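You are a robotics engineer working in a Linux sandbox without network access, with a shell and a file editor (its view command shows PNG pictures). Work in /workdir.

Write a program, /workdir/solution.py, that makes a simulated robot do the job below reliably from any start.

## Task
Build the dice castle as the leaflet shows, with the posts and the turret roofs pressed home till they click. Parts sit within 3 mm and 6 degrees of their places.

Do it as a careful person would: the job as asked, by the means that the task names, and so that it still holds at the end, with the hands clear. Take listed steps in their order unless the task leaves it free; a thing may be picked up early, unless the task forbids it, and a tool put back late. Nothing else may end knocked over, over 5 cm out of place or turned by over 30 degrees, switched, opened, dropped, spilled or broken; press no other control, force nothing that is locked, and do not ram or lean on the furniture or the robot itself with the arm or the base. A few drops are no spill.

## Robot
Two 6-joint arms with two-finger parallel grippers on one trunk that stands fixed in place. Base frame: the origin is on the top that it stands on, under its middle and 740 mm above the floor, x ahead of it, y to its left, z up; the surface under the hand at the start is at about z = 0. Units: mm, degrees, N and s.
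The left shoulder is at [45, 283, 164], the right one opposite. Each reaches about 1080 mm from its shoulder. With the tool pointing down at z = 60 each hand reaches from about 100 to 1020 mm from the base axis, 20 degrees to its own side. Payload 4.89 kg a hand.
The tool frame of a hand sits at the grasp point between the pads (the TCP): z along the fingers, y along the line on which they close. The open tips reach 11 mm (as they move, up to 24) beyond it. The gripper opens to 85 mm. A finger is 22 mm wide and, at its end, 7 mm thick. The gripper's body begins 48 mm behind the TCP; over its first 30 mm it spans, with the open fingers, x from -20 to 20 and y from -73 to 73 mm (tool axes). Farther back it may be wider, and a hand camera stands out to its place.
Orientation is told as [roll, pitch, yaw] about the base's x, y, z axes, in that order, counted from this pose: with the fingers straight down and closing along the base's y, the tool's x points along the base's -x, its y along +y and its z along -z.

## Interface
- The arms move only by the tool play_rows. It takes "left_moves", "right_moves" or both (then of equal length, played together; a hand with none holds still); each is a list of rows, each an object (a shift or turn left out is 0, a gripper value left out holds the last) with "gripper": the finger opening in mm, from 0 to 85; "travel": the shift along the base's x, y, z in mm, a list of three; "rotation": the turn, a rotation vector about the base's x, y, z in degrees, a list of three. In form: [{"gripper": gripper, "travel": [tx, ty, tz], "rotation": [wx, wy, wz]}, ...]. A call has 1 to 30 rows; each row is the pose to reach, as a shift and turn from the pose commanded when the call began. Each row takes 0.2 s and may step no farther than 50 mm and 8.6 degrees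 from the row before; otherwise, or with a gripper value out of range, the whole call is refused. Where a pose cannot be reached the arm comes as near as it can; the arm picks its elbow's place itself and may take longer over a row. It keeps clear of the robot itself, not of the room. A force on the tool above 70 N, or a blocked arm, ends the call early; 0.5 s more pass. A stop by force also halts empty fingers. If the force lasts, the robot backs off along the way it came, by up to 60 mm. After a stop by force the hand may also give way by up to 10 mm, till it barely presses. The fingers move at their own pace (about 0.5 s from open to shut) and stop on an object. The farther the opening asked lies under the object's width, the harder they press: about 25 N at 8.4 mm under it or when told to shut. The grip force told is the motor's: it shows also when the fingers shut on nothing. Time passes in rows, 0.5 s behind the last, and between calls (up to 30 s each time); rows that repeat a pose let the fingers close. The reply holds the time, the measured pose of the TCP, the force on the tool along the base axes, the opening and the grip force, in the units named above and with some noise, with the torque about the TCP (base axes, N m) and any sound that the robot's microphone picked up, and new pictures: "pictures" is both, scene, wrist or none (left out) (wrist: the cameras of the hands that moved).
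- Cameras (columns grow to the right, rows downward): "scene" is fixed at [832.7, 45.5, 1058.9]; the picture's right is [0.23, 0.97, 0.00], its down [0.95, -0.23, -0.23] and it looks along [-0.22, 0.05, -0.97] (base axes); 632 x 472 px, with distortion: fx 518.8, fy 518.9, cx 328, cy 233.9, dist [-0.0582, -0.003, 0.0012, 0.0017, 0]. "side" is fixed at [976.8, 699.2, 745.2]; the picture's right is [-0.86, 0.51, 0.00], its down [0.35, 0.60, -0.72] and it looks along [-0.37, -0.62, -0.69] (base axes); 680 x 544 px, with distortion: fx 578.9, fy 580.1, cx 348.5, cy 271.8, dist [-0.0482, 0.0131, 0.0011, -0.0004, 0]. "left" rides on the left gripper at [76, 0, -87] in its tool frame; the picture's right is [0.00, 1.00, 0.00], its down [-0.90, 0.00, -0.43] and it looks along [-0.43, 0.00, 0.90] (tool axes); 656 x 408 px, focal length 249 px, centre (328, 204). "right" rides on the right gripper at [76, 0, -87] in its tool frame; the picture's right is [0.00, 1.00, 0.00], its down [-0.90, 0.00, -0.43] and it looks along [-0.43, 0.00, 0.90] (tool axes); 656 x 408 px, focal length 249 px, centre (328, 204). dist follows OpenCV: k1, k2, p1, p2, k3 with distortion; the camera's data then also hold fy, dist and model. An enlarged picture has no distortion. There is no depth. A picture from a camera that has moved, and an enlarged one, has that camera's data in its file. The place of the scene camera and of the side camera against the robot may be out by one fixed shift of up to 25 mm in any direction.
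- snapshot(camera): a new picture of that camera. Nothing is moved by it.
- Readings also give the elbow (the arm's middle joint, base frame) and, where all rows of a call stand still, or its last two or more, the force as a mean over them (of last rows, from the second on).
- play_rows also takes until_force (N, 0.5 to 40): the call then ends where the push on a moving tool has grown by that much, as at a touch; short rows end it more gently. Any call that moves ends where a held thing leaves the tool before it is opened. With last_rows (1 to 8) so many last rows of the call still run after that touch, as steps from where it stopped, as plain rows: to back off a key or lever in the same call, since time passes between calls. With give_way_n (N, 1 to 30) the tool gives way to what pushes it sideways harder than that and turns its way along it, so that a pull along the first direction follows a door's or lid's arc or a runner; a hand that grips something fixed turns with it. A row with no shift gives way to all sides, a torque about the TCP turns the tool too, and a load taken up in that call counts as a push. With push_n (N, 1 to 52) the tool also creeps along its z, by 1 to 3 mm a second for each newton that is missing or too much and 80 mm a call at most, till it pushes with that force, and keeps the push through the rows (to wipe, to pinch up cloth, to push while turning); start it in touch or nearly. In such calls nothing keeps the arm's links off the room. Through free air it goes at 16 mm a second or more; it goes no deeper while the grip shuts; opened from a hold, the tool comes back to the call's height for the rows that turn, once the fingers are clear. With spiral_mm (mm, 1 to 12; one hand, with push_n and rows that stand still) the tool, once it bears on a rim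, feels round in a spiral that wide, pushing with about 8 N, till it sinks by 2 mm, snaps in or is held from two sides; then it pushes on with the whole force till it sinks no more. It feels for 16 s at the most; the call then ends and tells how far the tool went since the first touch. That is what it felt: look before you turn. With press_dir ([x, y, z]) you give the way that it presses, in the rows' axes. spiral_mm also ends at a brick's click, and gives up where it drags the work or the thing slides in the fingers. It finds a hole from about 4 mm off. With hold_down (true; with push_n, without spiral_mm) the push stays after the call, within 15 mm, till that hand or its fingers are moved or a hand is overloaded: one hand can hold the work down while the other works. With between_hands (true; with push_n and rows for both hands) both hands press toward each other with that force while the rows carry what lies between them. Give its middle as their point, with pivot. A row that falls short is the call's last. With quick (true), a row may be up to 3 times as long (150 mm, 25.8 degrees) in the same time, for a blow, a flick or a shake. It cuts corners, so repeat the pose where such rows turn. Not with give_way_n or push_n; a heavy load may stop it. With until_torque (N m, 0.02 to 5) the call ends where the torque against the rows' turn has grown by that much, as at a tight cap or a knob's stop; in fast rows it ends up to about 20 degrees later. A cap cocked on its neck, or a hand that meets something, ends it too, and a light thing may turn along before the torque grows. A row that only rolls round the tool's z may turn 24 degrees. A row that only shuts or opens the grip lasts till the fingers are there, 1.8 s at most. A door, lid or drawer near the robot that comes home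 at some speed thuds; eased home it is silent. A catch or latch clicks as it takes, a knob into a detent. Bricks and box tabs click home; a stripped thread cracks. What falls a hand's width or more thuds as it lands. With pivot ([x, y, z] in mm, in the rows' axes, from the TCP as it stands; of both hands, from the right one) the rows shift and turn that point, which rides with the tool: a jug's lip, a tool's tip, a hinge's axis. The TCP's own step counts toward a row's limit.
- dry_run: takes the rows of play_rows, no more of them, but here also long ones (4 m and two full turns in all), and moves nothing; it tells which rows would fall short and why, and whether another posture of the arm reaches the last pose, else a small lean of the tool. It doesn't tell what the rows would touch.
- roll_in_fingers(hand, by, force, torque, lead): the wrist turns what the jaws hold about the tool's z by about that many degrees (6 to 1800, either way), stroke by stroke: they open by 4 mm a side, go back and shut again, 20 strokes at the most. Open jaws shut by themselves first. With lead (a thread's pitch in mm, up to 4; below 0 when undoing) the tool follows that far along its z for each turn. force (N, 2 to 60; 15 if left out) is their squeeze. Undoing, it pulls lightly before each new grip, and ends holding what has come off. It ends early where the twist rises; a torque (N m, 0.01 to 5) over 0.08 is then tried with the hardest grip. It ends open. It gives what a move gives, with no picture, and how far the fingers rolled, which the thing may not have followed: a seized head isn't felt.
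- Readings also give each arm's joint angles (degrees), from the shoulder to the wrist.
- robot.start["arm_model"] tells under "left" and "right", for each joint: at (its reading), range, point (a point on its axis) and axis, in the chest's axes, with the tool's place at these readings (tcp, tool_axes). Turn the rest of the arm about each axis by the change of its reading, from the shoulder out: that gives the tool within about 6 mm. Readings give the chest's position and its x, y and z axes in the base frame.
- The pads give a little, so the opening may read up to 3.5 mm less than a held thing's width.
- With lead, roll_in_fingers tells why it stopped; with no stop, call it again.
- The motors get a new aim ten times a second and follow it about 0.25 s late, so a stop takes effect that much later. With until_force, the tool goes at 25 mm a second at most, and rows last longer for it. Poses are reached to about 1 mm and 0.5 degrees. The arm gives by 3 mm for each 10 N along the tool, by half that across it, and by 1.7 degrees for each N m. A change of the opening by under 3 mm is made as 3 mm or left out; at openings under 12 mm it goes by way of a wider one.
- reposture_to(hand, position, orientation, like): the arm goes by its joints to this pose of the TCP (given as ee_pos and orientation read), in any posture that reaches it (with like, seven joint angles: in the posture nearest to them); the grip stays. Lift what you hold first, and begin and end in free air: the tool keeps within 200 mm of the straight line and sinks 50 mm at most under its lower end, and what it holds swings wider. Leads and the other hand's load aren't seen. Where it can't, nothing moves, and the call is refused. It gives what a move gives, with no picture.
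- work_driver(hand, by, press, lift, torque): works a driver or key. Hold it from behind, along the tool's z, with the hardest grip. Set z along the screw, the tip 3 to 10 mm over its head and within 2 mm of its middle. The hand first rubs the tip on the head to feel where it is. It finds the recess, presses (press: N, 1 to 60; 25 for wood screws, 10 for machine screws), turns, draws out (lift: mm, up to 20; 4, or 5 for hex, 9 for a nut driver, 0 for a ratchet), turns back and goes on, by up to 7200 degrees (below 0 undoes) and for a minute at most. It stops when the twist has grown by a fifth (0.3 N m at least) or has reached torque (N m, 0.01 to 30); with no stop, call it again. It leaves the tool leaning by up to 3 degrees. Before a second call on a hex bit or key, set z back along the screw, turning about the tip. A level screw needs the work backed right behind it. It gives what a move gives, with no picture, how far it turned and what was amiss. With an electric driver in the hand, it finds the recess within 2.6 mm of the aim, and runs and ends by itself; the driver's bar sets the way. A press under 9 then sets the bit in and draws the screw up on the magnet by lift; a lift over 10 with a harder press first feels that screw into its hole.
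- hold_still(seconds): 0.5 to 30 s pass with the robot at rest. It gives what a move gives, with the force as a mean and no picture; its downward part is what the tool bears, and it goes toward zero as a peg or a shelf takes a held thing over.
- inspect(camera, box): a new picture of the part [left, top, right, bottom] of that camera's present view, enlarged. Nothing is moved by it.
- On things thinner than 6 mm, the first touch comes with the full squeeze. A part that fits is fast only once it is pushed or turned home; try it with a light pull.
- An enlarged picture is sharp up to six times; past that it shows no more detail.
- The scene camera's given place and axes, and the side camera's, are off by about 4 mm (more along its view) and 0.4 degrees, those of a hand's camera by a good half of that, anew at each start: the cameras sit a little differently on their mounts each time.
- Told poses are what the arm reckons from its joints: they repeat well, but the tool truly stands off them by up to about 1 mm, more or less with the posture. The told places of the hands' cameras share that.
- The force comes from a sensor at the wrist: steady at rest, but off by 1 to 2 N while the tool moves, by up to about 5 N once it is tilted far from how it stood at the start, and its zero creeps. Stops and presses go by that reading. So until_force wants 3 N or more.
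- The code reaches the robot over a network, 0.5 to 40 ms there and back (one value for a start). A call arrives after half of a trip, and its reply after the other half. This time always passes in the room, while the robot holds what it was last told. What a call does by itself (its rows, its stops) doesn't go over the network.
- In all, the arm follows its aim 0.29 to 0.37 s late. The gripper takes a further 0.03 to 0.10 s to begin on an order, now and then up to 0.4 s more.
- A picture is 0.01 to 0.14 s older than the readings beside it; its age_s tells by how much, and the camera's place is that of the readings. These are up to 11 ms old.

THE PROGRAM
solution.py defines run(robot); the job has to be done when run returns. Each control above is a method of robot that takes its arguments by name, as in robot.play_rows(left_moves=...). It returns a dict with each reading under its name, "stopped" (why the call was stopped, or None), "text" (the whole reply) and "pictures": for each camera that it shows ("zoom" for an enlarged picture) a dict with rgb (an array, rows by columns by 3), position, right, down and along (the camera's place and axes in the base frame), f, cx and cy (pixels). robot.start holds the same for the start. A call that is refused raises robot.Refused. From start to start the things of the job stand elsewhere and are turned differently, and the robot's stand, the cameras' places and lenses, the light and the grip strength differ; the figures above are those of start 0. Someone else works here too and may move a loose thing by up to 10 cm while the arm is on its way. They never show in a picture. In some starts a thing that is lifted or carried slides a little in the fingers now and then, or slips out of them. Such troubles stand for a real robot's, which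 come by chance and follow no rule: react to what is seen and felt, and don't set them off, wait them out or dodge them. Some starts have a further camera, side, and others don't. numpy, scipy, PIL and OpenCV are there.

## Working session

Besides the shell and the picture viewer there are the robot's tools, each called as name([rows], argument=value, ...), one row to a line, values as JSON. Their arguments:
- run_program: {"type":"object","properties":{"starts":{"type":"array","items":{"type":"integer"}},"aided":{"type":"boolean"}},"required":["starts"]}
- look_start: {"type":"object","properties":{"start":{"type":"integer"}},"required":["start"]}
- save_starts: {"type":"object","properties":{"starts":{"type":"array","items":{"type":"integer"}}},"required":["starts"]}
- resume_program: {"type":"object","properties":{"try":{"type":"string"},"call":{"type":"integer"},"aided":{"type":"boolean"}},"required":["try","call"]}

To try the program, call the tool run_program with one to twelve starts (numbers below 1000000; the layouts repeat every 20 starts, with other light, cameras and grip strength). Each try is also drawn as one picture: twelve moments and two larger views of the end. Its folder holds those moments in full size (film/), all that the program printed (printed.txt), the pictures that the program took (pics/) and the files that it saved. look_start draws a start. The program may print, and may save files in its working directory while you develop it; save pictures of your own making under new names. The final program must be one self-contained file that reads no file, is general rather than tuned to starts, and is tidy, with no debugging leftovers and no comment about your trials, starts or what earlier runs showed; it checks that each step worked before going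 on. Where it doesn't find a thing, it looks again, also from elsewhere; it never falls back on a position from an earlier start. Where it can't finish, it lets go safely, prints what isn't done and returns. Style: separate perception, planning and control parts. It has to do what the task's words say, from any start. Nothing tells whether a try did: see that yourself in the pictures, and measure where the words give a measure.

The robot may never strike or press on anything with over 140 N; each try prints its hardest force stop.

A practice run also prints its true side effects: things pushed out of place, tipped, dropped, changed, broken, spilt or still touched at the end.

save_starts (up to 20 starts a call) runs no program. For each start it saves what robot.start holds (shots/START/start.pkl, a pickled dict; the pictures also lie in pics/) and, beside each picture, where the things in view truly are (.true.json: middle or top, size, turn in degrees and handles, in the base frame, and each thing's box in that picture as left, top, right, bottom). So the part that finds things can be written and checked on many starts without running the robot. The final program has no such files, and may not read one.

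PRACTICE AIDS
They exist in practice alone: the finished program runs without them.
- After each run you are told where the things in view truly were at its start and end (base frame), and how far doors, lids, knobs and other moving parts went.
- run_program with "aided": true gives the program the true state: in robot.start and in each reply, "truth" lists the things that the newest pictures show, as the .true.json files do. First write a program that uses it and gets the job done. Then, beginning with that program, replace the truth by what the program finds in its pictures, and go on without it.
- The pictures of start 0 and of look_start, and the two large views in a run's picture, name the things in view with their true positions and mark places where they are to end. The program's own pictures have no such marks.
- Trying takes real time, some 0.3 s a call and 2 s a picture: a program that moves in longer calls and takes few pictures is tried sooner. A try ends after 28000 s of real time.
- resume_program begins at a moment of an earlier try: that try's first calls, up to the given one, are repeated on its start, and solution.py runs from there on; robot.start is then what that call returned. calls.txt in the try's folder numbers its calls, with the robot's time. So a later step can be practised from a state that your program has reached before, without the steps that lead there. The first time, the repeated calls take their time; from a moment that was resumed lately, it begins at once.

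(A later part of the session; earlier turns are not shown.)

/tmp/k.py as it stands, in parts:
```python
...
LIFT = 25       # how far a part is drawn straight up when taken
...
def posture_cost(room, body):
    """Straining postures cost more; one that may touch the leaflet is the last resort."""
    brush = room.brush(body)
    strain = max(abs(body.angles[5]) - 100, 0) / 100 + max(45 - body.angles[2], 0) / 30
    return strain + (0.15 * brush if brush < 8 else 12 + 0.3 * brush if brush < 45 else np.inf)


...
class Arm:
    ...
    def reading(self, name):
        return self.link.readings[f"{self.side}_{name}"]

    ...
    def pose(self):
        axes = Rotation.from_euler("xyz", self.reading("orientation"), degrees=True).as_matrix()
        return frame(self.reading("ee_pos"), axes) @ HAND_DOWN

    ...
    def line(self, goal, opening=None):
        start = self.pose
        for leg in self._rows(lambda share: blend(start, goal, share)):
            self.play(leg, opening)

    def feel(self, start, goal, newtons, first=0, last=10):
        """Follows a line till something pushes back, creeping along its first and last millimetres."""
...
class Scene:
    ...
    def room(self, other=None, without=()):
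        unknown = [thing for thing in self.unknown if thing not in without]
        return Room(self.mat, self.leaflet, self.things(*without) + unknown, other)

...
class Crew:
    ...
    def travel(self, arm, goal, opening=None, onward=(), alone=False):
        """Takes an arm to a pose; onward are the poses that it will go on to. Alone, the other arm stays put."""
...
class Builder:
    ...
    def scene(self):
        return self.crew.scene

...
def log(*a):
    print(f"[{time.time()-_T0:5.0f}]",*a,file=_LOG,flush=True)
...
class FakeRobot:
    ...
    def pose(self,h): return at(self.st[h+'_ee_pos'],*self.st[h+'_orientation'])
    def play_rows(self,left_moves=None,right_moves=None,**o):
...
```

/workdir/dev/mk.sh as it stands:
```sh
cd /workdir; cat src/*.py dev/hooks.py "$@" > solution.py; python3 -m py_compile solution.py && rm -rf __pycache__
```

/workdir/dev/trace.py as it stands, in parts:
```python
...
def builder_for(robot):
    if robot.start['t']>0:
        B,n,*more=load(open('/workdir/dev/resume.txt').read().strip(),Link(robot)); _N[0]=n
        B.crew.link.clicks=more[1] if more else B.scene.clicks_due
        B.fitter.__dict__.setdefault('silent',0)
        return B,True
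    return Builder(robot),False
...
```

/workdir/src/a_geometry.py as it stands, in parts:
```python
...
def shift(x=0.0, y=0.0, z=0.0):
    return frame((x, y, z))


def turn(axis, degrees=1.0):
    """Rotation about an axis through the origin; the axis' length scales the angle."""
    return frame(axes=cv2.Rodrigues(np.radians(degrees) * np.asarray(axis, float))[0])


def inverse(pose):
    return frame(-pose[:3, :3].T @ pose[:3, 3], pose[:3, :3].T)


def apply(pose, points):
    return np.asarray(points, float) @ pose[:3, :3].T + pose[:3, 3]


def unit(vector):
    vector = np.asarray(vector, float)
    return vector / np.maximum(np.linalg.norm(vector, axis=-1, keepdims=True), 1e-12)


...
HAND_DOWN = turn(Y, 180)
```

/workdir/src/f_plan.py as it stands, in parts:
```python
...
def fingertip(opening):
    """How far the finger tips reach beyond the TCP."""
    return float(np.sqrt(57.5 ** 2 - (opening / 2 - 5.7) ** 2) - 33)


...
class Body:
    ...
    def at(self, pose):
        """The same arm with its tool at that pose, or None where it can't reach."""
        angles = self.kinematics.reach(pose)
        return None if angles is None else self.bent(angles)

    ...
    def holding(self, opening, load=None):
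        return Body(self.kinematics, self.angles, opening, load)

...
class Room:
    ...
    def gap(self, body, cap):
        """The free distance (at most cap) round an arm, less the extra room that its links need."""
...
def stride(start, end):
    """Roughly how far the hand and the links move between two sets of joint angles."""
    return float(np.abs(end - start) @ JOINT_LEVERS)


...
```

```bash
cd /workdir; grep -E "STATE (5|12|14|16) " runs/031_start54/log.txt; sed -n '/^def fingertip/,/^class Kinematics/p' src/f_plan.py | head -50; cat > dev/px.py <<'E'

def heard(r): return ','.join(l[7:] for l in r['text'].split('\n') if l.startswith('heard'))
def mv(arm,t,rows=3,still=0,**o):
    r=arm.link.robot.play_rows(**{f'{arm.side}_moves':[{'travel':(np.array(t,float)*min(1,(i+1)/max(rows-2,1))).tolist()} for i in range(rows+still)]},**o)
    arm.link.readings=r; h=heard(r); arm.link.clicks+=h.count('snap')-h.count('pop'); return h
def F(arm):
    r=arm.link.readings; return np.array(r.get(f'{arm.side}_mean force',r[f'{arm.side}_wrist_force']))
def over(B,arm,corner,offset=0,heading=None):
    crew=B.crew; base=crew.scene.castle[0].pose
    points=np.vstack([apply(inverse(base)@t.pose,t.shape.vertices) for t in crew.scene.castle])
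    height=points[np.hypot(*(points[:,:2]-corner).T)<3][:,2].max(); top=apply(base,(*corner,height+fingertip(0))); room=crew.scene.room(); opts=[]
    for h in ([heading] if heading is not None else range(0,360,30)):
        body=arm.body.holding(0).at(shift(*top+10*Z)@turn(Z,h)@HAND_DOWN@shift(y=offset))
        if body and room.gap(body,5)>3: opts.append((posture_cost(room,body)+stride(arm.body.angles,body.angles)/700,h,body.tool))
    above=min(opts)[2]
    if np.linalg.norm(arm.pose[:3,3]-above[:3,3])>150 or arm.reading('width')>1: crew.travel(arm,shift(z=LIFT)@above,0,[above])
    else: arm.line(shift(z=above[2,3]+10-arm.pose[2,3])@arm.pose); arm.line(shift(z=10)@above)
    arm.line(above); return above
def show(arm,tag,h,p0,f0,ordered):
    log(f"   {tag} ord{np.round(ordered,1)} d{np.round(arm.pose[:3,3]-p0,1)} F{np.round(F(arm)-f0,1)} {h}")
def run(robot):
    B,_=builder_for(robot); _ON[0]=False
    exec(open('/workdir/dev/exp.py').read(),{**globals(),'B':B,'robot':robot})
E
cat > dev/exp.py <<'E'
for side,corner,off in (('left',(-36,-36),0),('left',(-36,-36),3.5),('right',(-36,36),3.5)):
    arm=B.crew.arms[side]; above=over(B,arm,corner,off)
    mv(arm,(0,0,0),4); f0=F(arm); log('TRIAL',side,corner,off,np.round(f0,2),list(arm.link.readings.keys())[:12] if off==0 else '')
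    arm.feel(above,shift(z=-16)@above,3,first=8,last=8); mv(arm,(0,0,0),3)
    p0=arm.pose[:3,3]; o=np.zeros(3); show(arm,'touch %.1f'%p0[2],'',p0,f0,o)
    out=unit((p0-arm.body.centres[0])*(1,1,0)); down=-Z-0.125*out
    for k in range(4):
        s=2.5*down; h=mv(arm,s,5); o=o+s; show(arm,'load',h,p0,f0,o)
    for k in range(5):
        s=-2.5*down; h=mv(arm,s,5); o=o+s; show(arm,'unld',h,p0,f0,o)
    mv(arm,(0,0,15),3)
E
sh dev/mk.sh dev/trace.py dev/px.py; echo /workdir/runs/031_start54/state_14.pkl > dev/resume.txt
```

```text
[  346] STATE 5 call 157 t 337.2
[  709] STATE 12 call 381 t 822.4
[  923] STATE 14 call 514 t 1063.3
[ 1652] STATE 16 call 969 t 1858.8
def fingertip(opening):
    """How far the finger tips reach beyond the TCP."""
    return float(np.sqrt(57.5 ** 2 - (opening / 2 - 5.7) ** 2) - 33)


@functools.lru_cache(maxsize=None)
def hand_shape(opening, with_camera=True):
    half, tip = opening / 2, fingertip(opening)
    solids = [box((-20, 20), (-74, 74), (-100, -48)), lathe([(41, -300), (41, -97)], sides=12)]
    if with_camera:
        solids.append(box((36, 103), (-17, 17), (-137, -81)))
    for side in (-1, 1):
        across = lambda inner, outer: (side * inner, side * outer)
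        solids += [box((-11, 11), across(half, half + 7.5), (tip - 37.5, tip)),
                   box((-9, 9), across(half + 7, half + 14), (tip - 40, tip - 6)),
                   box((-14.5, 14.5), across(half + 2, half + 34), (tip - 54, tip - 36)),
                   box((-20, 20), across(half + 2, half / 2 + 55), (-52, tip - 48))]
    return Shape(solids, skin_step=10)


class Body:
    """An arm at some joint angles: its links as rows of balls, its hand, and the thing in it (posed in the tool)."""

    BALLS = block_diag(*(np.linspace((1, 0), (0, 1), count) for count in (3, 7, 7, 3, 11, 4, 4, 2)))
    UPPER_ARM, WRIST = np.s_[:17], np.s_[31:]

    def __init__(self, kinematics, angles, opening, load=None):
        self.kinematics, self.angles, self.opening, self.load = kinematics, angles, opening, load
        self.tool, (shoulder, upper, elbow, fore, knuckle, wrist) = kinematics.chain(angles)
        inward, middle = unit(elbow - upper), (shoulder + upper) / 2
        self.links = np.array([         # both ends of each, with the radii there
            [(*shoulder + 50 * inward, 62), (*shoulder - 22 * inward, 62)], [(*shoulder, 46), (*middle, 46)],
            [(*middle, 46), (*upper + 30 * inward, 64)], [(*upper - 22 * inward, 60), (*elbow, 60)],
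            [(*elbow, 46), (*fore, 46)], [(*fore + 20 * inward, 44), (*knuckle, 44)],
            [(*knuckle + 22 * unit(knuckle - wrist), 44), (*wrist, 44)],
            [(*wrist, 44), (*wrist - 20 * self.tool[:3, 2], 44)]])
        balls = self.BALLS @ self.links.reshape(-1, 4)
        self.centres, self.radii = balls[:, :3], balls[:, 3]
        self.solids = [(hand_shape(round(opening)), self.tool)] + ([(load.shape, self.tool @ load.pose)] if load else [])

    def at(self, pose):
        """The same arm with its tool at that pose, or None where it can't reach."""
        angles = self.kinematics.reach(pose)
        return None if angles is None else self.bent(angles)

    def bent(self, angles):
        return Body(self.kinematics, angles, self.opening, self.load)

    def holding(self, opening, load=None):
        return Body(self.kinematics, self.angles, opening, load)
```

```bash
cd /workdir; ls; ls dev; wc -l src/*.py; cat dev/exp.py; cat dev/px.py; cat dev/resume.txt
```

```text
dev
m1.png
m2.png
pics
runs
shots
solution.py
src
start0
tools_montage.py
build.sh
data.py
dbg.py
dbg2.py
drop.py
drops.txt
e1.py
e2.py
e3.py
e4.py
ed.py
exp.py
flip.py
hooks.py
kin.py
kitp.py
leaflets.pkl
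lg.sh
lib0.py
lib1.py
mk.sh
probe.py
px.py
r1.py
r2.py
r3.py
r4.py
r5.py
r6.py
r7.py
r8.py
r9.py
rect.py
resume.txt
shapefit.py
trace.py
upto.txt
    89 src/a_geometry.py
   122 src/b_shapes.py
   174 src/c_kit.py
   293 src/d_fit.py
   348 src/e_find.py
   296 src/f_plan.py
   250 src/g_choose.py
   202 src/h_control.py
   154 src/i_job.py
   168 src/j_survey.py
   175 src/k_fetch.py
   179 src/l_fit.py
   106 src/m_build.py
  2556 total
for side,corner,off in (('left',(-36,-36),0),('left',(-36,-36),3.5),('right',(-36,36),3.5)):
    arm=B.crew.arms[side]; above=over(B,arm,corner,off)
    mv(arm,(0,0,0),4); f0=F(arm); log('TRIAL',side,corner,off,np.round(f0,2),list(arm.link.readings.keys())[:12] if off==0 else '')
    arm.feel(above,shift(z=-16)@above,3,first=8,last=8); mv(arm,(0,0,0),3)
    p0=arm.pose[:3,3]; o=np.zeros(3); show(arm,'touch %.1f'%p0[2],'',p0,f0,o)
    out=unit((p0-arm.body.centres[0])*(1,1,0)); down=-Z-0.125*out
    for k in range(4):
        s=2.5*down; h=mv(arm,s,5); o=o+s; show(arm,'load',h,p0,f0,o)
    for k in range(5):
        s=-2.5*down; h=mv(arm,s,5); o=o+s; show(arm,'unld',h,p0,f0,o)
    mv(arm,(0,0,15),3)

def heard(r): return ','.join(l[7:] for l in r['text'].split('\n') if l.startswith('heard'))
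def mv(arm,t,rows=3,still=0,**o):
    r=arm.link.robot.play_rows(**{f'{arm.side}_moves':[{'travel':(np.array(t,float)*min(1,(i+1)/max(rows-2,1))).tolist()} for i in range(rows+still)]},**o)
    arm.link.readings=r; h=heard(r); arm.link.clicks+=h.count('snap')-h.count('pop'); return h
def F(arm):
    r=arm.link.readings; return np.array(r.get(f'{arm.side}_mean force',r[f'{arm.side}_wrist_force']))
def over(B,arm,corner,offset=0,heading=None):
    crew=B.crew; base=crew.scene.castle[0].pose
    points=np.vstack([apply(inverse(base)@t.pose,t.shape.vertices) for t in crew.scene.castle])
    height=points[np.hypot(*(points[:,:2]-corner).T)<3][:,2].max(); top=apply(base,(*corner,height+fingertip(0))); room=crew.scene.room(); opts=[]
    for h in ([heading] if heading is not None else range(0,360,30)):
        body=arm.body.holding(0).at(shift(*top+10*Z)@turn(Z,h)@HAND_DOWN@shift(y=offset))
        if body and room.gap(body,5)>3: opts.append((posture_cost(room,body)+stride(arm.body.angles,body.angles)/700,h,body.tool))
    above=min(opts)[2]
    if np.linalg.norm(arm.pose[:3,3]-above[:3,3])>150 or arm.reading('width')>1: crew.travel(arm,shift(z=LIFT)@above,0,[above])
    else: arm.line(shift(z=above[2,3]+10-arm.pose[2,3])@arm.pose); arm.line(shift(z=10)@above)
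    arm.line(above); return above
def show(arm,tag,h,p0,f0,ordered):
    log(f"   {tag} ord{np.round(ordered,1)} d{np.round(arm.pose[:3,3]-p0,1)} F{np.round(F(arm)-f0,1)} {h}")
def run(robot):
    B,_=builder_for(robot); _ON[0]=False
    exec(open('/workdir/dev/exp.py').read(),{**globals(),'B':B,'robot':robot})
/workdir/runs/031_start54/state_14.pkl
```

```bash
cd /workdir; cat src/h_control.py
```

```text
# ======================================================================================
# Control: one arm with its gripper and camera
# ======================================================================================

class Setback(Exception):
    """Something did not go as planned; the job looks again and retries."""


class NoWay(Setback):
    """An arm can't get to where it is wanted."""


class Lost(Setback):
    """A thing isn't where it was last seen."""

    def __init__(self, thing):
        super().__init__(f"the {thing.kind.name} isn't where it was")
        self.thing = thing


def camera_pose(picture):
    axes = np.column_stack([picture["right"], picture["down"], picture["along"]])
    return frame(picture["position"], Rotation.from_matrix(axes).as_matrix())


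def fixed_view(picture, screens):
    """The view of a camera that stands in the room, freed of its distortion."""
    lens = np.array([[picture["f"], 0, picture["cx"] - 0.5], [0, picture["f"], picture["cy"] - 0.5], [0, 0, 1]])
    rgb = cv2.undistort(picture["rgb"], lens, np.array(picture.get("dist", np.zeros(5)), float))
    return View({**picture, "rgb": rgb}, camera_pose(picture), mat_colour([picture]), screens)


def eased(rows):
    """Shares of the way, row by row, that start and end gently; rows is the count needed at full speed."""
    count = int(np.ceil(rows)) + 2
    speeds = np.minimum(np.minimum(np.arange(count) + 1, count - np.arange(count)) / 2.5, 1)
    return np.cumsum(speeds) / speeds.sum()


class Link:
    """The calls to the robot, and its latest readings."""

    def __init__(self, robot):
        self.robot, self.readings = robot, robot.start
        self.clicks = 0         # how many parts have been heard to snap home and not to pop out again

    def call(self, name, **arguments):
        try:
            reply = getattr(self.robot, name)(**arguments)
        except self.robot.Refused as refusal:
            raise Setback(f"the robot refused a call: {refusal}") from refusal
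        if "left_ee_pos" in reply:
            self.readings = reply
        for line in reply.get("text", "").splitlines():
            if line.startswith("heard:"):
                self.clicks += line.count("snap") + line.count("click") - line.count("pop")
        return reply


class Arm:
    """Rows are reckoned from the measured pose, so each move also takes up the error that the last one left."""

    ROW_MM, ROW_DEGREES = 44, 7.6
    PRESS_NEWTONS = 30
    SPLAY = 0.125       # how far the hand gives outward for each millimetre that it gives upward

    def __init__(self, link, side):
        self.link, self.side, start = link, side, link.readings
        self.kinematics = Kinematics(start["arm_model"][side], np.array(start["chest position"]))
        picture = start["pictures"][side]
        self.mount = inverse(self.pose) @ camera_pose(picture)
        self.lens = View(picture, np.eye(4), None)
        self.mat_colour = mat_colour([picture])
        self.load = None        # the Thing in the fingers, posed in the tool's frame
        self.tare = np.zeros(3)     # the force that was read in free air before the latest touch

    def reading(self, name):
        return self.link.readings[f"{self.side}_{name}"]

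    @property
    def pose(self):
        axes = Rotation.from_euler("xyz", self.reading("orientation"), degrees=True).as_matrix()
        return frame(self.reading("ee_pos"), axes) @ HAND_DOWN

    @property
    def body(self):
        angles = self.kinematics.joints(self.pose)
        angles = np.delete(self.reading("joint angles"), 2) if angles is None else angles
        return Body(self.kinematics, angles, float(np.clip(self.reading("width"), 0, 85)), self.load)

    def play(self, poses, opening=None, **options):
        origin = self.pose
        rows = [{"travel": (pose[:3, 3] - origin[:3, 3]).tolist(), "rotation": turn_between(origin, pose).tolist()}
                for pose in poses]
        if opening is not None:
            rows[0]["gripper"] = float(opening)
        reply = self.link.call("play_rows", **{f"{self.side}_moves": rows}, **options)
        self.check_load()
        if reply["stopped"] and not options:
            raise Setback(f"the {self.side} arm was stopped: {reply['stopped']}")
        if not reply["stopped"] and np.any(np.greater(gap_between(self.pose, poses[-1]), (9, 4))):
            raise NoWay(f"the {self.side} arm fell short")
        return reply

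    @property
    def carried(self):
        """The thing in the fingers, posed in the base frame."""
        return Thing(self.load.kind, self.pose @ self.load.pose)

    def check_load(self):
        if self.load and self.reading("width") < 1:
            dropped, self.load = self.carried, None
            raise Lost(dropped)

    def _rows(self, path):
        """Eased rows along a path, which gives a pose for each share of the way."""
        shares = np.linspace(0, 1, 25)
        poses = [path(share) for share in shares]
        steps = [max(mm / self.ROW_MM, degrees / self.ROW_DEGREES) + 1e-6
                 for mm, degrees in map(gap_between, poses, poses[1:])]
        progress = np.concatenate([[0], np.cumsum(steps)])
        legs = int(progress[-1] // 18) + 1
        return [[path(np.interp((leg + share) / legs * progress[-1], progress, shares))
                 for share in eased(progress[-1] / legs)] for leg in range(legs)]

    def follow(self, corners, opening=None):
        """Moves through the corners of a route."""
        rows = []
        for start, end in zip(corners, corners[1:]):
            if np.abs(end - start).max() > 0.05:
                angles = self.kinematics.leg(start, end)
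                for leg in self._rows(lambda share: self.kinematics.chain(angles(share))[0]):
                    if rows and (len(rows) + len(leg) > 29 or max(gap_between(self.pose, p)[1] for p in leg) > 170):
                        self.play(rows, opening)
                        rows = []
                    rows += leg
        self.play(rows or [self.pose], opening)

    def line(self, goal, opening=None):
        start = self.pose
        for leg in self._rows(lambda share: blend(start, goal, share)):
            self.play(leg, opening)

    def feel(self, start, goal, newtons, first=0, last=10):
        """Follows a line till something pushes back, creeping along its first and last millimetres."""
        length, self.tare = gap_between(start, goal)[0], np.array(self.reading("wrist_force"))
        first, last = min(first, length / 2), min(last, length / 2)
        marks = np.unique(np.concatenate([
            np.linspace(0, first, int(first / 1.3) + 1), np.linspace(first, length - last, int(length / 40) + 2),
            np.linspace(length - last, length, int(last / 1.3) + 1)]))
        return self.play([blend(start, goal, mark / length) for mark in marks], until_force=newtons)

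    def nudge(self, travel, rows=3):
        """Shifts the commanded pose; against something firm that changes the force rather than the place."""
        self.link.call("play_rows", **{f"{self.side}_moves": [{"travel": travel.tolist()}] * rows})

    def press(self, clicks, depth):
        """From a touch, presses down till so many clicks stand, or in full; returns how far the arm then gives.

        A push from the side levers the posts out of their catches, so each step also steers away from any.
        """
        start, ordered, calm = self.pose[:3, 3], np.zeros(3), 0
        down = -Z - self.SPLAY * unit((start - self.body.centres[0]) * (1, 1, 0))
        for _ in range(14):
            force = self.reading("wrist_force") - self.tare
            sideways, missing = np.hypot(*force[:2]), self.PRESS_NEWTONS - force[2]
            is_home = self.link.clicks >= clicks or start[2] - self.pose[2, 3] > depth
            calm += sideways < 0.8 and missing < 3
            if calm == 2 or (is_home and sideways < 1.2):
                break
            step = np.clip(0.2 * force, -0.6, 0.6) * (1, 1, 0) + np.clip(0.45 * missing, 0, 3.5 * (not is_home)) * down
            self.nudge(step)
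            ordered += step
        return self.pose[:3, 3] - start - ordered

    def grip(self, opening):
        self.play([self.pose] * 2, opening)
        return self.reading("width")

    def let_go(self):
        """Opens the fingers and draws back along them."""
        self.load = None
        self.grip(min(self.reading("width") + 14, 85))
        self.back_off()

    def back_off(self):
        self.line(self.pose @ shift(z=-HOVER))

    def look(self, points, screens):
        """An enlarged picture that holds these points, as far as they are in the camera's view."""
        tool, lens = self.pose, self.lens
        pixels = np.clip(lens.project(apply(inverse(tool @ self.mount), points)), 0, lens.size)
        low, high = pixels.min(axis=0), pixels.max(axis=0)
        size = lens.size * np.clip(np.max((high - low + 12) / lens.size), 1 / 6, 1)
        corner = np.clip((low + high - size) / 2, 0, lens.size - size)
        box = [int(value) for value in (*corner, *np.minimum(np.ceil(corner + size), lens.size))]
        picture = self.link.call("inspect", camera=self.side, box=box)["pictures"]["zoom"]
        view = View(picture, tool @ self.mount, self.mat_colour, self.body.screens(own_camera=True)[:1] + screens)
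        view.side, view.tool = self.side, tool
        return view
```

```bash
cd /workdir; cat src/l_fit.py
```

```text
# ======================================================================================
# The job: fitting a part to the castle
# ======================================================================================

STANDOFF = 3        # how far over its first contact a part is held for aiming


class Fitter:
    """Lines a part up with its seat by sight, lowers it by feel, and checks that it sits."""

    def __init__(self, crew):
        self.crew = crew
        self.silent = 0     # how many clicks are missing in spite of all pressing

    def tool_for(self, arm, step, height):
        return shift(z=height) @ self.crew.scene.seat(step) @ inverse(arm.load.pose)

    def can_fit(self, arm, step):
        """Whether the hand, as it holds the part, can bring it onto the seat."""
        room, empty = self.crew.scene.room(), arm.body.holding(arm.body.opening)
        bodies = [empty.at(self.tool_for(arm, step, height)) for height in (0, step.travel + LIFT)]
        return all(body and room.gap(body, 2) > -1 and room.brush(body) < 45 for body in bodies)

    def bring_watcher(self, arm, step, anew):
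        """Brings the other hand's camera to see the part at its entry; anew, from elsewhere than it stands.

        It looks along the line on which the fingers close, and so across the sight of the arm's own camera.
        """
        scene, watcher = self.crew.scene, self.crew.other(arm)
        tool = self.tool_for(arm, step, step.travel + STANDOFF)
        skin = apply(tool @ arm.load.pose, step.kind.shape.skin)
        points = skin[skin[:, 2] < skin[:, 2].min() + 40]
        points, target = points[::len(points) // 60 + 1], points.mean(axis=0)
        screens, present = scene.things() + [(arm.body.solids[0][0], tool)], (watcher.pose @ watcher.mount)[:3, 3]

        def merit(way):
            is_stale = anew and angle_between(way, present - target) < 25
            seen = np.mean(~covered(points, target + 220 * way, screens))
            return seen * abs(way @ tool[:3, 1]) * (0.5 if is_stale else 1)

        ways = sorted(itertools.starmap(bearing, itertools.product(range(0, 360, 20), (32, 18, 46))), key=merit)
        beside = [arm.body.at(self.tool_for(arm, step, height)) for height in (step.travel, step.travel + LIFT, 0)]
        beside += [arm.body.holding(arm.body.opening + 18).at(self.tool_for(arm, step, 0) @ shift(z=-HOVER))]
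        found = self.crew.aim(watcher, points, ways[:-36:-1], (210, 260), list(filter(None, beside)), hidden=0.7)
        return [watcher] if found else []

    def castle_views(self, arms, step, part):
        """Views of a part at its seat or over it, each set right against the parts that guide it."""
        scene = self.crew.scene
        entry = apply(shift(z=step.travel) @ scene.seat(step), step.kind.shape.vertices)
        entry = np.array([*entry.mean(axis=0)[:2], entry[:, 2].min()])
        around = entry + np.array(list(itertools.product((-42, 42), (-42, 42), (-22, 0))))
        views = [self.crew.look(arm, np.vstack([apply(part.pose, part.shape.vertices), around])) for arm in arms]
        others = scene.loose + scene.holders + [part]
        fit = Fit(scene.castle, spread((3, 3, 1), (0.2, 0.2, 1)), views, others, most=150, pivot=entry)
        if fit.support < 0.35:
            raise Lost(scene.castle[0])
        if np.hypot(*(apply(fit.motion, entry) - entry)[:2]) > 2.5:
            scene.move_castle(fit.pose)
            raise Setback("the castle has shifted")
        guides = [thing for thing in scene.castle if thing.kind is step.guide]
        others += [thing for thing in scene.castle if thing not in guides]
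        for view in views:
            view.camera = inverse(fit.motion) @ view.camera
            own = Fit(guides, spread(1, 0.25), [view], others, (0.6, 0.2, 0), pivot=entry)
            view.camera = inverse(own.motion) @ view.camera
        return views

    def sight_load(self, arm, watchers, step):
        """Sees how the part in hand stands to the castle; returns by how much that differs from what was thought."""
        part, others = arm.carried, self.crew.scene.things()
        views = self.castle_views([arm] + watchers, step, part)
        for scale in (1, 3):
            uncertainty = scale * spread((2.5, 1.5, 2.5), (1.2, 3, 1.2), arm.pose)
            fit = Fit([part], uncertainty, views, others, pivot=arm.pose[:3, 3])
            if fit.support > 0.45:
                arm.load.pose = inverse(arm.pose) @ fit.pose
                if step.kind is POST and not arm.load.stood and is_end_for_end(fit.pose, views, others):
                    arm.load.pose = arm.load.pose @ POST_FLIP
                    raise Setback("the post is upside down")
                return np.linalg.norm(part.shape.vertices @ (fit.pose - part.pose)[:3, :3].T
                                      + (fit.pose - part.pose)[:3, 3], axis=1).max()
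        raise Setback(f"the {step.kind.name} isn't seen in the fingers")

    def line_up(self, arm, watchers, step):
        """Brings the part to just over its entry, till the cameras show it there."""
        for _ in range(4):
            arm.line(self.tool_for(arm, step, step.travel + STANDOFF))
            if self.sight_load(arm, watchers, step) < 1.5:
                break

    def lower(self, arm, step, nudge):
        """Lowers the part by feel; tells whether it went in, as far as it goes without pressing."""
        top, bottom = (shift(*nudge) @ self.tool_for(arm, step, height) for height in (step.travel + STANDOFF, -5))
        arm.feel(top, bottom, 6, first=13, last=20)
        height = arm.carried.pose[2, 3] - self.crew.scene.seat(step)[2, 3]
        return height < (step.travel - 2.5 if step.clicks else 2)

    def insert(self, arm, step, is_retry):
        """Puts the part in hand on its seat and lets go; returns the arms whose cameras see it there."""
        crew = self.crew
        for count, nudge in enumerate(NUDGES):
            if count % 2 == 0:
                crew.travel(arm, self.tool_for(arm, step, step.travel + LIFT), onward=[self.tool_for(arm, step, 0)])
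                watchers = self.bring_watcher(arm, step, is_retry or count > 0)
                self.sight_load(arm, watchers, step)
            if not self.can_fit(arm, step):
                raise Setback(f"the {step.kind.name} has slid too far in the fingers")
            self.line_up(arm, watchers, step)
            if self.lower(arm, step, nudge):
                break
            arm.line(self.tool_for(arm, step, step.travel + 2 * STANDOFF))
        else:
            raise Setback(f"the {step.kind.name} doesn't go in")
        if step.clicks and angle_between(arm.pose[:3, 2], -Z) < 20:       # a leaning hand would push sideways
            arm.nudge(0.85 * arm.press(crew.link.clicks + 1, step.travel))
        arm.let_go()
        return [arm] + watchers

    def sight_part(self, step, arms):
        """The Fit of a part on its seat, from these arms' cameras as they stand, or else from new sides."""
        scene = self.crew.scene
        part = Thing(step.kind, scene.seat(step))
        seen = lambda views: Fit([part], spread((1.5, 1.5, 3), 2), views, scene.things())
        fit = seen(self.castle_views(arms, step, part)) if arms else None
        if fit is None or not sits(step, part.pose, fit):
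            scene.unknown = [part]
            views = []
            try:
                for azimuth in (20, 140, 260):
                    for view in self.crew.look_round(apply(part.pose, part.shape.vertices), [azimuth], 200, 55):
                        views += self.castle_views([self.crew.arms[view.side]], step, part)
            finally:
                scene.unknown = []
            fit = seen(views)
        return fit

    def press_corner(self, corner):
        """Presses down what stands at a corner of the tower with the tips of the shut fingers."""
        crew, base = self.crew, self.crew.scene.castle[0].pose
        points = np.vstack([apply(inverse(base) @ thing.pose, thing.shape.vertices) for thing in crew.scene.castle])
        height = points[np.hypot(*(points[:, :2] - corner).T) < 3][:, 2].max()
        top, room, options = apply(base, (*corner, height + fingertip(0))), crew.scene.room(), []
        for arm, heading in itertools.product(crew.arms.values(), range(0, 360, 30)):
            body = arm.body.holding(0).at(shift(*top + 10 * Z) @ turn(Z, heading) @ HAND_DOWN)
            if body and room.gap(body, 5) > 3:
                options.append((posture_cost(room, body) + stride(arm.body.angles, body.angles) / 700, arm, body.tool))
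        if not options:
            raise NoWay("the top of the tower can't be reached")
        _, arm, above = min(options, key=lambda option: option[0])
        crew.travel(arm, shift(z=LIFT) @ above, 0, [above])
        arm.line(above)
        arm.feel(above, shift(z=-16) @ above, 3, first=8, last=8)
        give = arm.press(crew.scene.clicks_due - self.silent, 8)
        heard = crew.link.clicks
        arm.nudge(35 * unit(give + 0.1 * Z), rows=1)
        return crew.link.clicks >= heard

    def secure(self):
        """Presses the tower's corners in turn, the latest first, till every post and roof has clicked and stayed so."""
        scene, link = self.crew.scene, self.crew.link
        seats = [tuple(step.seat[:2, 3]) for step in STEPS[:len(scene.castle) - 1] if step.clicks]
        for corner in 4 * list(dict.fromkeys(reversed(seats))):
            for _ in range(2):
                if link.clicks >= scene.clicks_due - self.silent or self.press_corner(corner):
                    break
        self.silent = max(scene.clicks_due - link.clicks, 0)


def sits(step, seat, fit):
    """Whether a fit shows the part on its seat; one that clicks home may yet have to be pressed."""
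    kind = step.kind
    miss = apply(fit.pose, kind.shape.centre) - apply(seat, kind.shape.centre)
    miss[2] -= np.clip(miss[2], 0, step.clicks * (step.travel - 4))
    turned = gap_between(nearest_twin(kind, fit.pose, seat), seat)[1]
    leans = angle_between(fit.pose[:3, 2], Z)
    return fit.support > 0.4 and np.linalg.norm(miss) < 2.4 and (leans if kind.is_round else turned) < 5.5
```

resume_program(try="031_start54", call=514, aided=true)

```text
start 54: the program ran to its end; ended at 1147 s after 48 calls; force stops 0; side effects: none; picture: runs/032_start54/film.png
truly, at the start (base frame, mm): dice ramp middle [716.0, -195.0, 26.0], turned -92.0 degrees; battlement ring middle [403.0, -199.0, 16.0], turned -72.0 degrees; gate wall middle [501.0, 175.0, 56.0], turned 90.0 degrees; plain wall middle [501.0, 275.0, 56.0], turned 90.0 degrees; window wall middle [530.0, 359.0, 62.0], turned -180.0 degrees; window wall middle [530.0, 419.0, 62.0], turned -180.0 degrees; orange baffle middle [612.0, 354.0, 27.0], turned 6.0 degrees; yellow baffle middle [631.0, 285.0, 58.0], turned 90.0 degrees; banner middle [730.0, 185.0, 44.0], turned 90.0 degrees; banner middle [730.0, 285.0, 44.0], turned 90.0 degrees; corner post middle [500.0, -95.0, 71.0], turned 90.0 degrees; corner post middle [500.0, -160.0, 71.0], turned 90.0 degrees; corner post middle [500.0, -225.0, 71.0], turned 90.0 degrees; corner post middle [500.0, -290.0, 71.0], turned 90.0 degrees; turret roof middle [498.0, 16.0, 14.0], turned 177.0 degrees; turret roof middle [535.0, -244.0, 14.0], turned -74.0 degrees
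truly, at the end (base frame, mm): dice ramp middle [584.0, 35.0, 29.0], turned 90.0 degrees; battlement ring middle [583.0, 35.0, 145.0], turned 0.0 degrees; gate wall middle [619.0, 35.0, 70.0], turned 90.0 degrees; plain wall middle [547.0, 35.0, 70.0], turned 90.0 degrees; window wall middle [584.0, 0.0, 76.0], turned -180.0 degrees; window wall middle [584.0, 71.0, 76.0], turned -179.0 degrees; orange baffle middle [603.0, 35.0, 98.0], turned 90.0 degrees; yellow baffle middle [564.0, 35.0, 109.0], turned 90.0 degrees; banner middle [730.0, 185.0, 44.0], turned 90.0 degrees; banner middle [730.0, 285.0, 44.0], turned 90.0 degrees; corner post middle [619.0, -1.0, 75.0], turned 90.0 degrees; corner post middle [619.0, 71.0, 75.0], turned 90.0 degrees; corner post middle [547.0, -1.0, 75.0], turned 90.0 degrees; corner post middle [547.0, 71.0, 75.0], turned 90.0 degrees; turret roof middle [498.0, 16.0, 14.0], turned 177.0 degrees; turret roof middle [535.0, -244.0, 14.0], turned -74.0 degrees
```

```bash
cd /workdir; cat src/m_build.py; cat src/c_kit.py
```

```text
# ======================================================================================
# The job: step by step, with a new look and a new try after each setback
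# ======================================================================================

class Builder:
    ATTEMPTS = 12

    def __init__(self, robot):
        self.crew = Crew(Link(robot))
        self.surveyor, self.fitter = Surveyor(self.crew), Fitter(self.crew)
        self.fetcher = Fetcher(self.crew, self.surveyor)
        self.at_seat = False    # whether the present part may be on its seat already
        self.eyes = []          # the arms whose cameras then see it

    @property
    def scene(self):
        return self.crew.scene

    @property
    def steps_left(self):
        return STEPS[len(self.scene.castle) - 1:] if self.scene and self.scene.castle else STEPS

    def persist(self, task, *arguments):
        """Runs a task, which is told the number of the attempt, till it goes through."""
        for attempt in range(self.ATTEMPTS):
            try:
                return task(attempt, *arguments)
            except Setback as setback:
                print(f"Setback: {setback}")
                self.eyes = []
                if isinstance(setback, Lost):
                    self.scene.lose(setback.thing)
        raise Setback("too many setbacks")

    def mount(self, attempt, step):
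        arm = self.crew.carrier()
        if arm and (attempt % 5 == 0 or not self.fitter.can_fit(arm, step)):
            self.fetcher.put_aside(arm)
        self.find_lost(step)
        self.surveyor.check_leaflet()
        if not self.at_seat:
            arm = self.crew.carrier() or self.fetcher.fetch(step, attempt)
            self.eyes, self.at_seat = self.fitter.insert(arm, step, attempt > 0), True
        self.confirm(step)

    def find_lost(self, step=None):
        """Finds what is missing; a step's part that dropped right over its seat may well have slid home."""
        while self.scene.lost:
            thing = self.scene.lost.pop()
            over = (thing.pose - self.scene.seat(step))[:3, 3] if step and thing.kind is step.kind else -Z
            if np.hypot(*over[:2]) < 4 and over[2] > 0.01:
                self.at_seat = True
            else:
                self.surveyor.find_again(thing)

    def confirm(self, step):
        """Makes sure that the part sits, and then counts it to the castle."""
        scene = self.scene
        part = Thing(step.kind, scene.seat(step))
        fit = self.fitter.sight_part(step, self.eyes)
        self.at_seat = False
        if sits(step, part.pose, fit):
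            scene.castle.append(part)
        elif fit.support > 0.55:
            scene.loose.append(Thing(step.kind, fit.pose))
            scene.loose[-1].examined = True
            raise Setback(f"the {step.kind.name} doesn't sit right")
        else:
            raise Lost(part)

    def secure(self, attempt):
        self.find_lost()
        self.fitter.secure()

    def clear_hands(self, attempt):
        if arm := self.crew.carrier():
            self.fetcher.put_aside(arm)
        self.crew.park_both()

    def build(self):
        self.persist(lambda attempt: self.surveyor.first_survey())
        for step in self.steps_left:
            self.persist(self.mount, step)
            self.persist(self.secure)
        self.persist(self.clear_hands)

    def give_up(self):
        print("Not done:", ", ".join(step.kind.name for step in self.steps_left) or "the last check")
        if self.scene:
            try:
                self.persist(self.clear_hands)
            except Setback:
                print("The hands could not be cleared.")


def run(robot):
    builder = Builder(robot)
    try:
        builder.build()
    except Setback:
        builder.give_up()
    else:
        missing = builder.scene.clicks_due - builder.crew.link.clicks
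        print(f"Not done: {missing} of the posts and roofs did not click." if missing > 0 else "The castle is built.")


# ======================================================================================
# The kit: its parts, where the leaflet puts them, and how each can be held
# ======================================================================================
# A part's origin is the point that comes to rest on its seat; z is up, x is toward the tray.

CORNERS = [(-36, -36), (-36, 36), (36, -36), (36, 36)]
SOCKETS = [(132.3, -47, 12), (132.3, 47, 12)]
BASE_HEIGHT, POCKET_DEPTH, MAT_THICKNESS = 14, 10, 6
POST_HEIGHT, LOW_WALL, HIGH_WALL, TURRET_HEIGHT, STAND_HEIGHT = 112, 100, 111, 18, 62
LEAFLET_WIDTH, LEAFLET_LENGTH, LEAFLET_LEAN, LEAFLET_FOOT = 420, 300, 60, 7


def base_shape():
    heights = (-BASE_HEIGHT, 9.8)
    solids = [box((-50, 50), (-52, 52), (-BASE_HEIGHT, 0)), box((132.3, 137), (-52, 52), heights),
              box((50, 137), (-52, 52), (-BASE_HEIGHT, -9), "felt")]
    for x, y, z in SOCKETS:
        solids += [box((50, 137), (y, np.sign(y) * 52), heights), lathe([(9, -BASE_HEIGHT), (9, z)], x=x, y=y)]
    return Shape(solids, [square(25.5)] + [square(5.2, *at) for at in CORNERS] + [circle(3.3, *at) for at in SOCKETS])


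def post_shape():
    solids = [box((-4, 4), (-4, 4), (0, POST_HEIGHT)),
              Solid(np.vstack([square(5), square(5, z=-8.5), square(4, z=-10)]), "grey"),
              lathe([(3.7, POST_HEIGHT), (3.7, 114.5), (1.6, 120)])]
    grooves = ((2, 0), (2, POST_HEIGHT - 3.5), (2.9, POST_HEIGHT))
    rib = np.array([(x, y, z) for groove, z in grooves for x in (groove, 8) for y in (groove, 8)])
    return Shape(solids + [Solid(rib * (i, j, 1), "grey") for i in (-1, 1) for j in (-1, 1)])


def wall_shape(height, gate=0, prints=()):
    def sheet(left, right, foot, top):
        outline = [(x, z) for x in (-1.5, 1.5) for z in (foot or 2, top)] + [(x, foot) for x in (-0.5, 0.5)]
        return slab(outline, (left, right), "pale")
    legs = [sheet(side * 20, side * 31.5, 0, gate) for side in (-1, 1)] if gate else []
    marks = [Solid(np.array([(x, side * y, z) for x in (-1.7, 1.7) for side in (-1, 1) for y, z in outline]), paint)
             for paint, outline in prints]
    return Shape([sheet(-31.5, 31.5, gate, height)] + legs + marks)


def baffle_shape(drop, paint):
    outlines = [[(-5, 0), (5, 0), (5, 11), (-5, 11)],
                [(-5, 0), (-2, 0), (-2, -10), (-4.2, -12.6), (-5, -12.6)],
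                [(2, 0), (5, 0), (5, -drop - 3.3), (2, -drop - 1.9)],
                [(5, -drop), (5, -drop - 3.3), (38, -drop - 15.4), (38, -drop - 18.7)]]
    return Shape([slab(outline, (-27, 27), paint) for outline in outlines])


def ring_shape():
    solids = []
    for x, y in CORNERS:
        solids += [lathe([(11, 0), (11, TURRET_HEIGHT)], x=x, y=y),
                   lathe([(3.3, TURRET_HEIGHT), (3.3, 23), (2, 25)], x=x, y=y)]
    pieces = [((-36, 36), (0, 12))] + [((middle - 4, middle + 4), (12, 18)) for middle in (-16, 0, 16)]
    for across, (along, heights) in itertools.product(((-43, -34), (34, 43)), pieces):
        solids += [box(along, across, heights), box(across, along, heights)]
    return Shape(solids)


def roof_shape():
    return Shape([lathe([(11.5, 0), (11.5, 10)], "red"), lathe([(12.5, 10), (1.3, 33.2)], "red")], [circle(3.8)])


def banner_shape():
    flag = [(x, y, z) for x in (-2.5, 2.5) for y, z in ((0, 28), (9.6, 35.7), (-9.6, 35.7), (9.6, 60), (-9.6, 60))]
    return Shape([lathe([(3, 0), (3, -10.8), (1.6, -12)], "yellow"), lathe([(2, 14.2), (2, 64)], "yellow"),
                  lathe([(5.6, 0), (6.5, 0.8), (6.5, 13.3), (5.6, 14.2)], "yellow"), Solid(np.array(flag), "blue")])


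def on_leaflet(across, up):
    """Points of the leaflet's leaning board, from the table under the middle of its lower edge."""
    lean = np.radians(LEAFLET_LEAN)
    return np.multiply.outer(across, Y) + np.multiply.outer(up, (-np.cos(lean), 0, np.sin(lean))) + LEAFLET_FOOT * Z


def leaflet_shape(with_stand=False):
    """The board alone, or a wedge that holds it together with its stand."""
    corners = on_leaflet(np.array([-0.5, -0.5, 0.5, 0.5]) * LEAFLET_WIDTH, np.array([0, 1, 0, 1]) * LEAFLET_LENGTH)
    stand = box((-225, 12), (-222, 222), (0, 8)).vertices if with_stand else corners - 3 * X
    return Shape([Solid(np.vstack([corners, stand]), "paper")], skin_step=8)


# Where a part can be held: the middle between the pads, the line on which they close, the part's width there,
# the best direction for the fingers to point in, and how far the tips may reach beyond the middle (best first).
# Tips that stop short of the middle are for a thing that lies flat: they then feel for what it lies on.
Grip = collections.namedtuple("Grip", "middle closing width pointing depths")


class Kind:
    """A sort of thing.

    lies: the directions that can point down when it lies loose; turns: how many turns about z leave it the same;
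    grips: best first; holder: what it may stand in; sways: whether it leans in there; rights: the lean from which
    it rights itself when let go.
    """

    def __init__(self, name, shape, lies, turns=1, grips=(), holder=None, sways=False, rights=0):
        self.name, self.shape, self.turns, self.grips = name, shape, turns, grips
        self.paint, self.holder = shape.solids[0].paint, holder and Shape([holder])
        self.rests = [(align(unit(down), -Z), shape) for down in lies]
        if holder:
            self.rests.append((np.eye(4), Shape(shape.solids + [holder], shape.holes)))
        self.sways, self.rights = sways, rights
        self.is_slender, self.is_round = bool(holder) and len(lies) == 1, turns > 4
        self.symmetries = [turn(Z, 360 * i / turns) for i in range(turns)]


def wall_kind(name, height, **features):
    grips = [Grip((0, 0, height - 10), X, 3, -Z, (10,)), Grip((0, 0, 45), Y, 63, X, (8, -1))]
    return Kind(name, wall_shape(height, **features), [X], 2, grips, box((-5, 5), (-36, 36), (0, 16), "pale"), True)


def baffle_kind(paint, drop):
    grips = [Grip((0, 0, 3), X, 10, -Z, (8,)), Grip((8, 0, -drop), Y, 54, -X, (6, 0)),
             Grip((28, 0, -drop - 12.4), unit((0.42, 0, 0.91)), 3, unit((-0.91, 0, 0.42)), (6,))]
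    lies = [(-np.sin(angle), 0, -np.cos(angle)) for angle in np.radians([30, 45, 60, 74, 90, 180, 210, 235])]
    return Kind(paint + " baffle", baffle_shape(drop, paint), lies + [Y, -Y], 1, grips, STAND_PLATE)


STAND_PLATE = box((-1.5, 1.5), (-31.5, 31.5), (-STAND_HEIGHT, 0), "pale")
STAND = Kind("stand", Shape([STAND_PLATE]), [-Z], 2)
LEAFLET, LEAFLET_WEDGE = Kind("leaflet", leaflet_shape(), [-Z]), leaflet_shape(with_stand=True)
BASE = Kind("base", base_shape(), [-Z])
RAMP = Kind("ramp", Shape([slab([(25, 0), (25, 11), (-20, 40), (-25, 40), (-25, 0)], (-25, 25), "brown")]),
            [-Z, -X, Y, -Y, (29, 0, 45)], 1,
            [Grip((-8, 0, 22), Y, 50, -Z, (8, 3)), Grip((0, 0, 8), X, 50, -Z, (5,)),
             Grip((-20, 0, 20), Z, 40, X, (4,))])
POST = Kind("post", post_shape(), [X], 4, [Grip((0, 0, z), Y, 16, -Z, (12, 5, 0)) for z in (100, 65, 30)],
            box((-10, 10), (-10, 10), (-10, 0), "pale"))
POST_FLIP = shift(z=POST_HEIGHT) @ turn(X, 180)      # turns a post end for end, which leaves it looking much the same
GATE = wall_kind("gate wall", LOW_WALL, gate=36,
                 prints=[("blue", [(0, 54.5), (9, 66), (9, 83)]), ("grey", [(22, 36), (22, 42.5)])])
PLAIN = wall_kind("plain wall", LOW_WALL)
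WINDOW = wall_kind("window wall", HIGH_WALL, prints=[("grey", [(6.5, 57), (6.5, 82), (4.6, 86.5), (0, 88.5)])])
ORANGE, YELLOW = baffle_kind("orange", 35.4), baffle_kind("yellow", 11.6)
RING = Kind("ring", ring_shape(), [-Z, Z], 4, [Grip((38.5, 0, 10), X, 9, -Z, (7,))])
ROOF = Kind("roof", roof_shape(), [-Z, (23.2, 0, 11.2)], 24, [Grip((0, 0, 10), Y, 25, -Z, (7, 4, 2))], rights=28)
BANNER = Kind("banner", banner_shape(), [X], 2,
              [Grip((0, 0, 54), X, 5, -Z, (11,)), Grip((0, 0, 9), Y, 13, X, (5, 1)), Grip((0, 0, 50), Y, 20, X, (3,))],
              lathe([(9, -12), (9, 0)], "pale"))


class Thing:
    holder = None       # the Thing that it stands in
    examined = False    # whether it has been looked at from close by
    stood = False       # in a hand: whether it came straight out of its holder

    def __init__(self, kind, pose, shape=None):
        self.kind, self.pose, self.shape = kind, pose, shape or kind.shape

    @property
    def centre(self):
        return apply(self.pose, self.shape.centre)

    def __iter__(self):
        return iter((self.shape, self.pose))


# A part's seat in the base's frame, the kind of part that guides it there, how far it slides down from its first
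# contact, and whether it clicks home.
Step = collections.namedtuple("Step", "kind seat guide travel clicks", defaults=(False,))
STEPS = [
    Step(RAMP, shift(z=-POCKET_DEPTH), BASE, POCKET_DEPTH),
    *(Step(POST, shift(x, y), BASE, 10, True) for x, y in CORNERS),
    Step(PLAIN, shift(-36), POST, 120), Step(GATE, shift(36), POST, 120),
    *(Step(WINDOW, shift(y=y) @ turn(Z, 90), POST, 120) for y in (-36, 36)),
    Step(ORANGE, shift(35.7, 0, LOW_WALL) @ turn(Z, 180), POST, 74),
    Step(YELLOW, shift(-35.7, 0, LOW_WALL), POST, 50),
    Step(RING, shift(z=POST_HEIGHT), POST, 8),
    *(Step(ROOF, shift(x, y, POST_HEIGHT + TURRET_HEIGHT), RING, 7, True) for x, y in CORNERS),
    *(Step(BANNER, shift(*socket), BASE, 12) for socket in SOCKETS),
]
```

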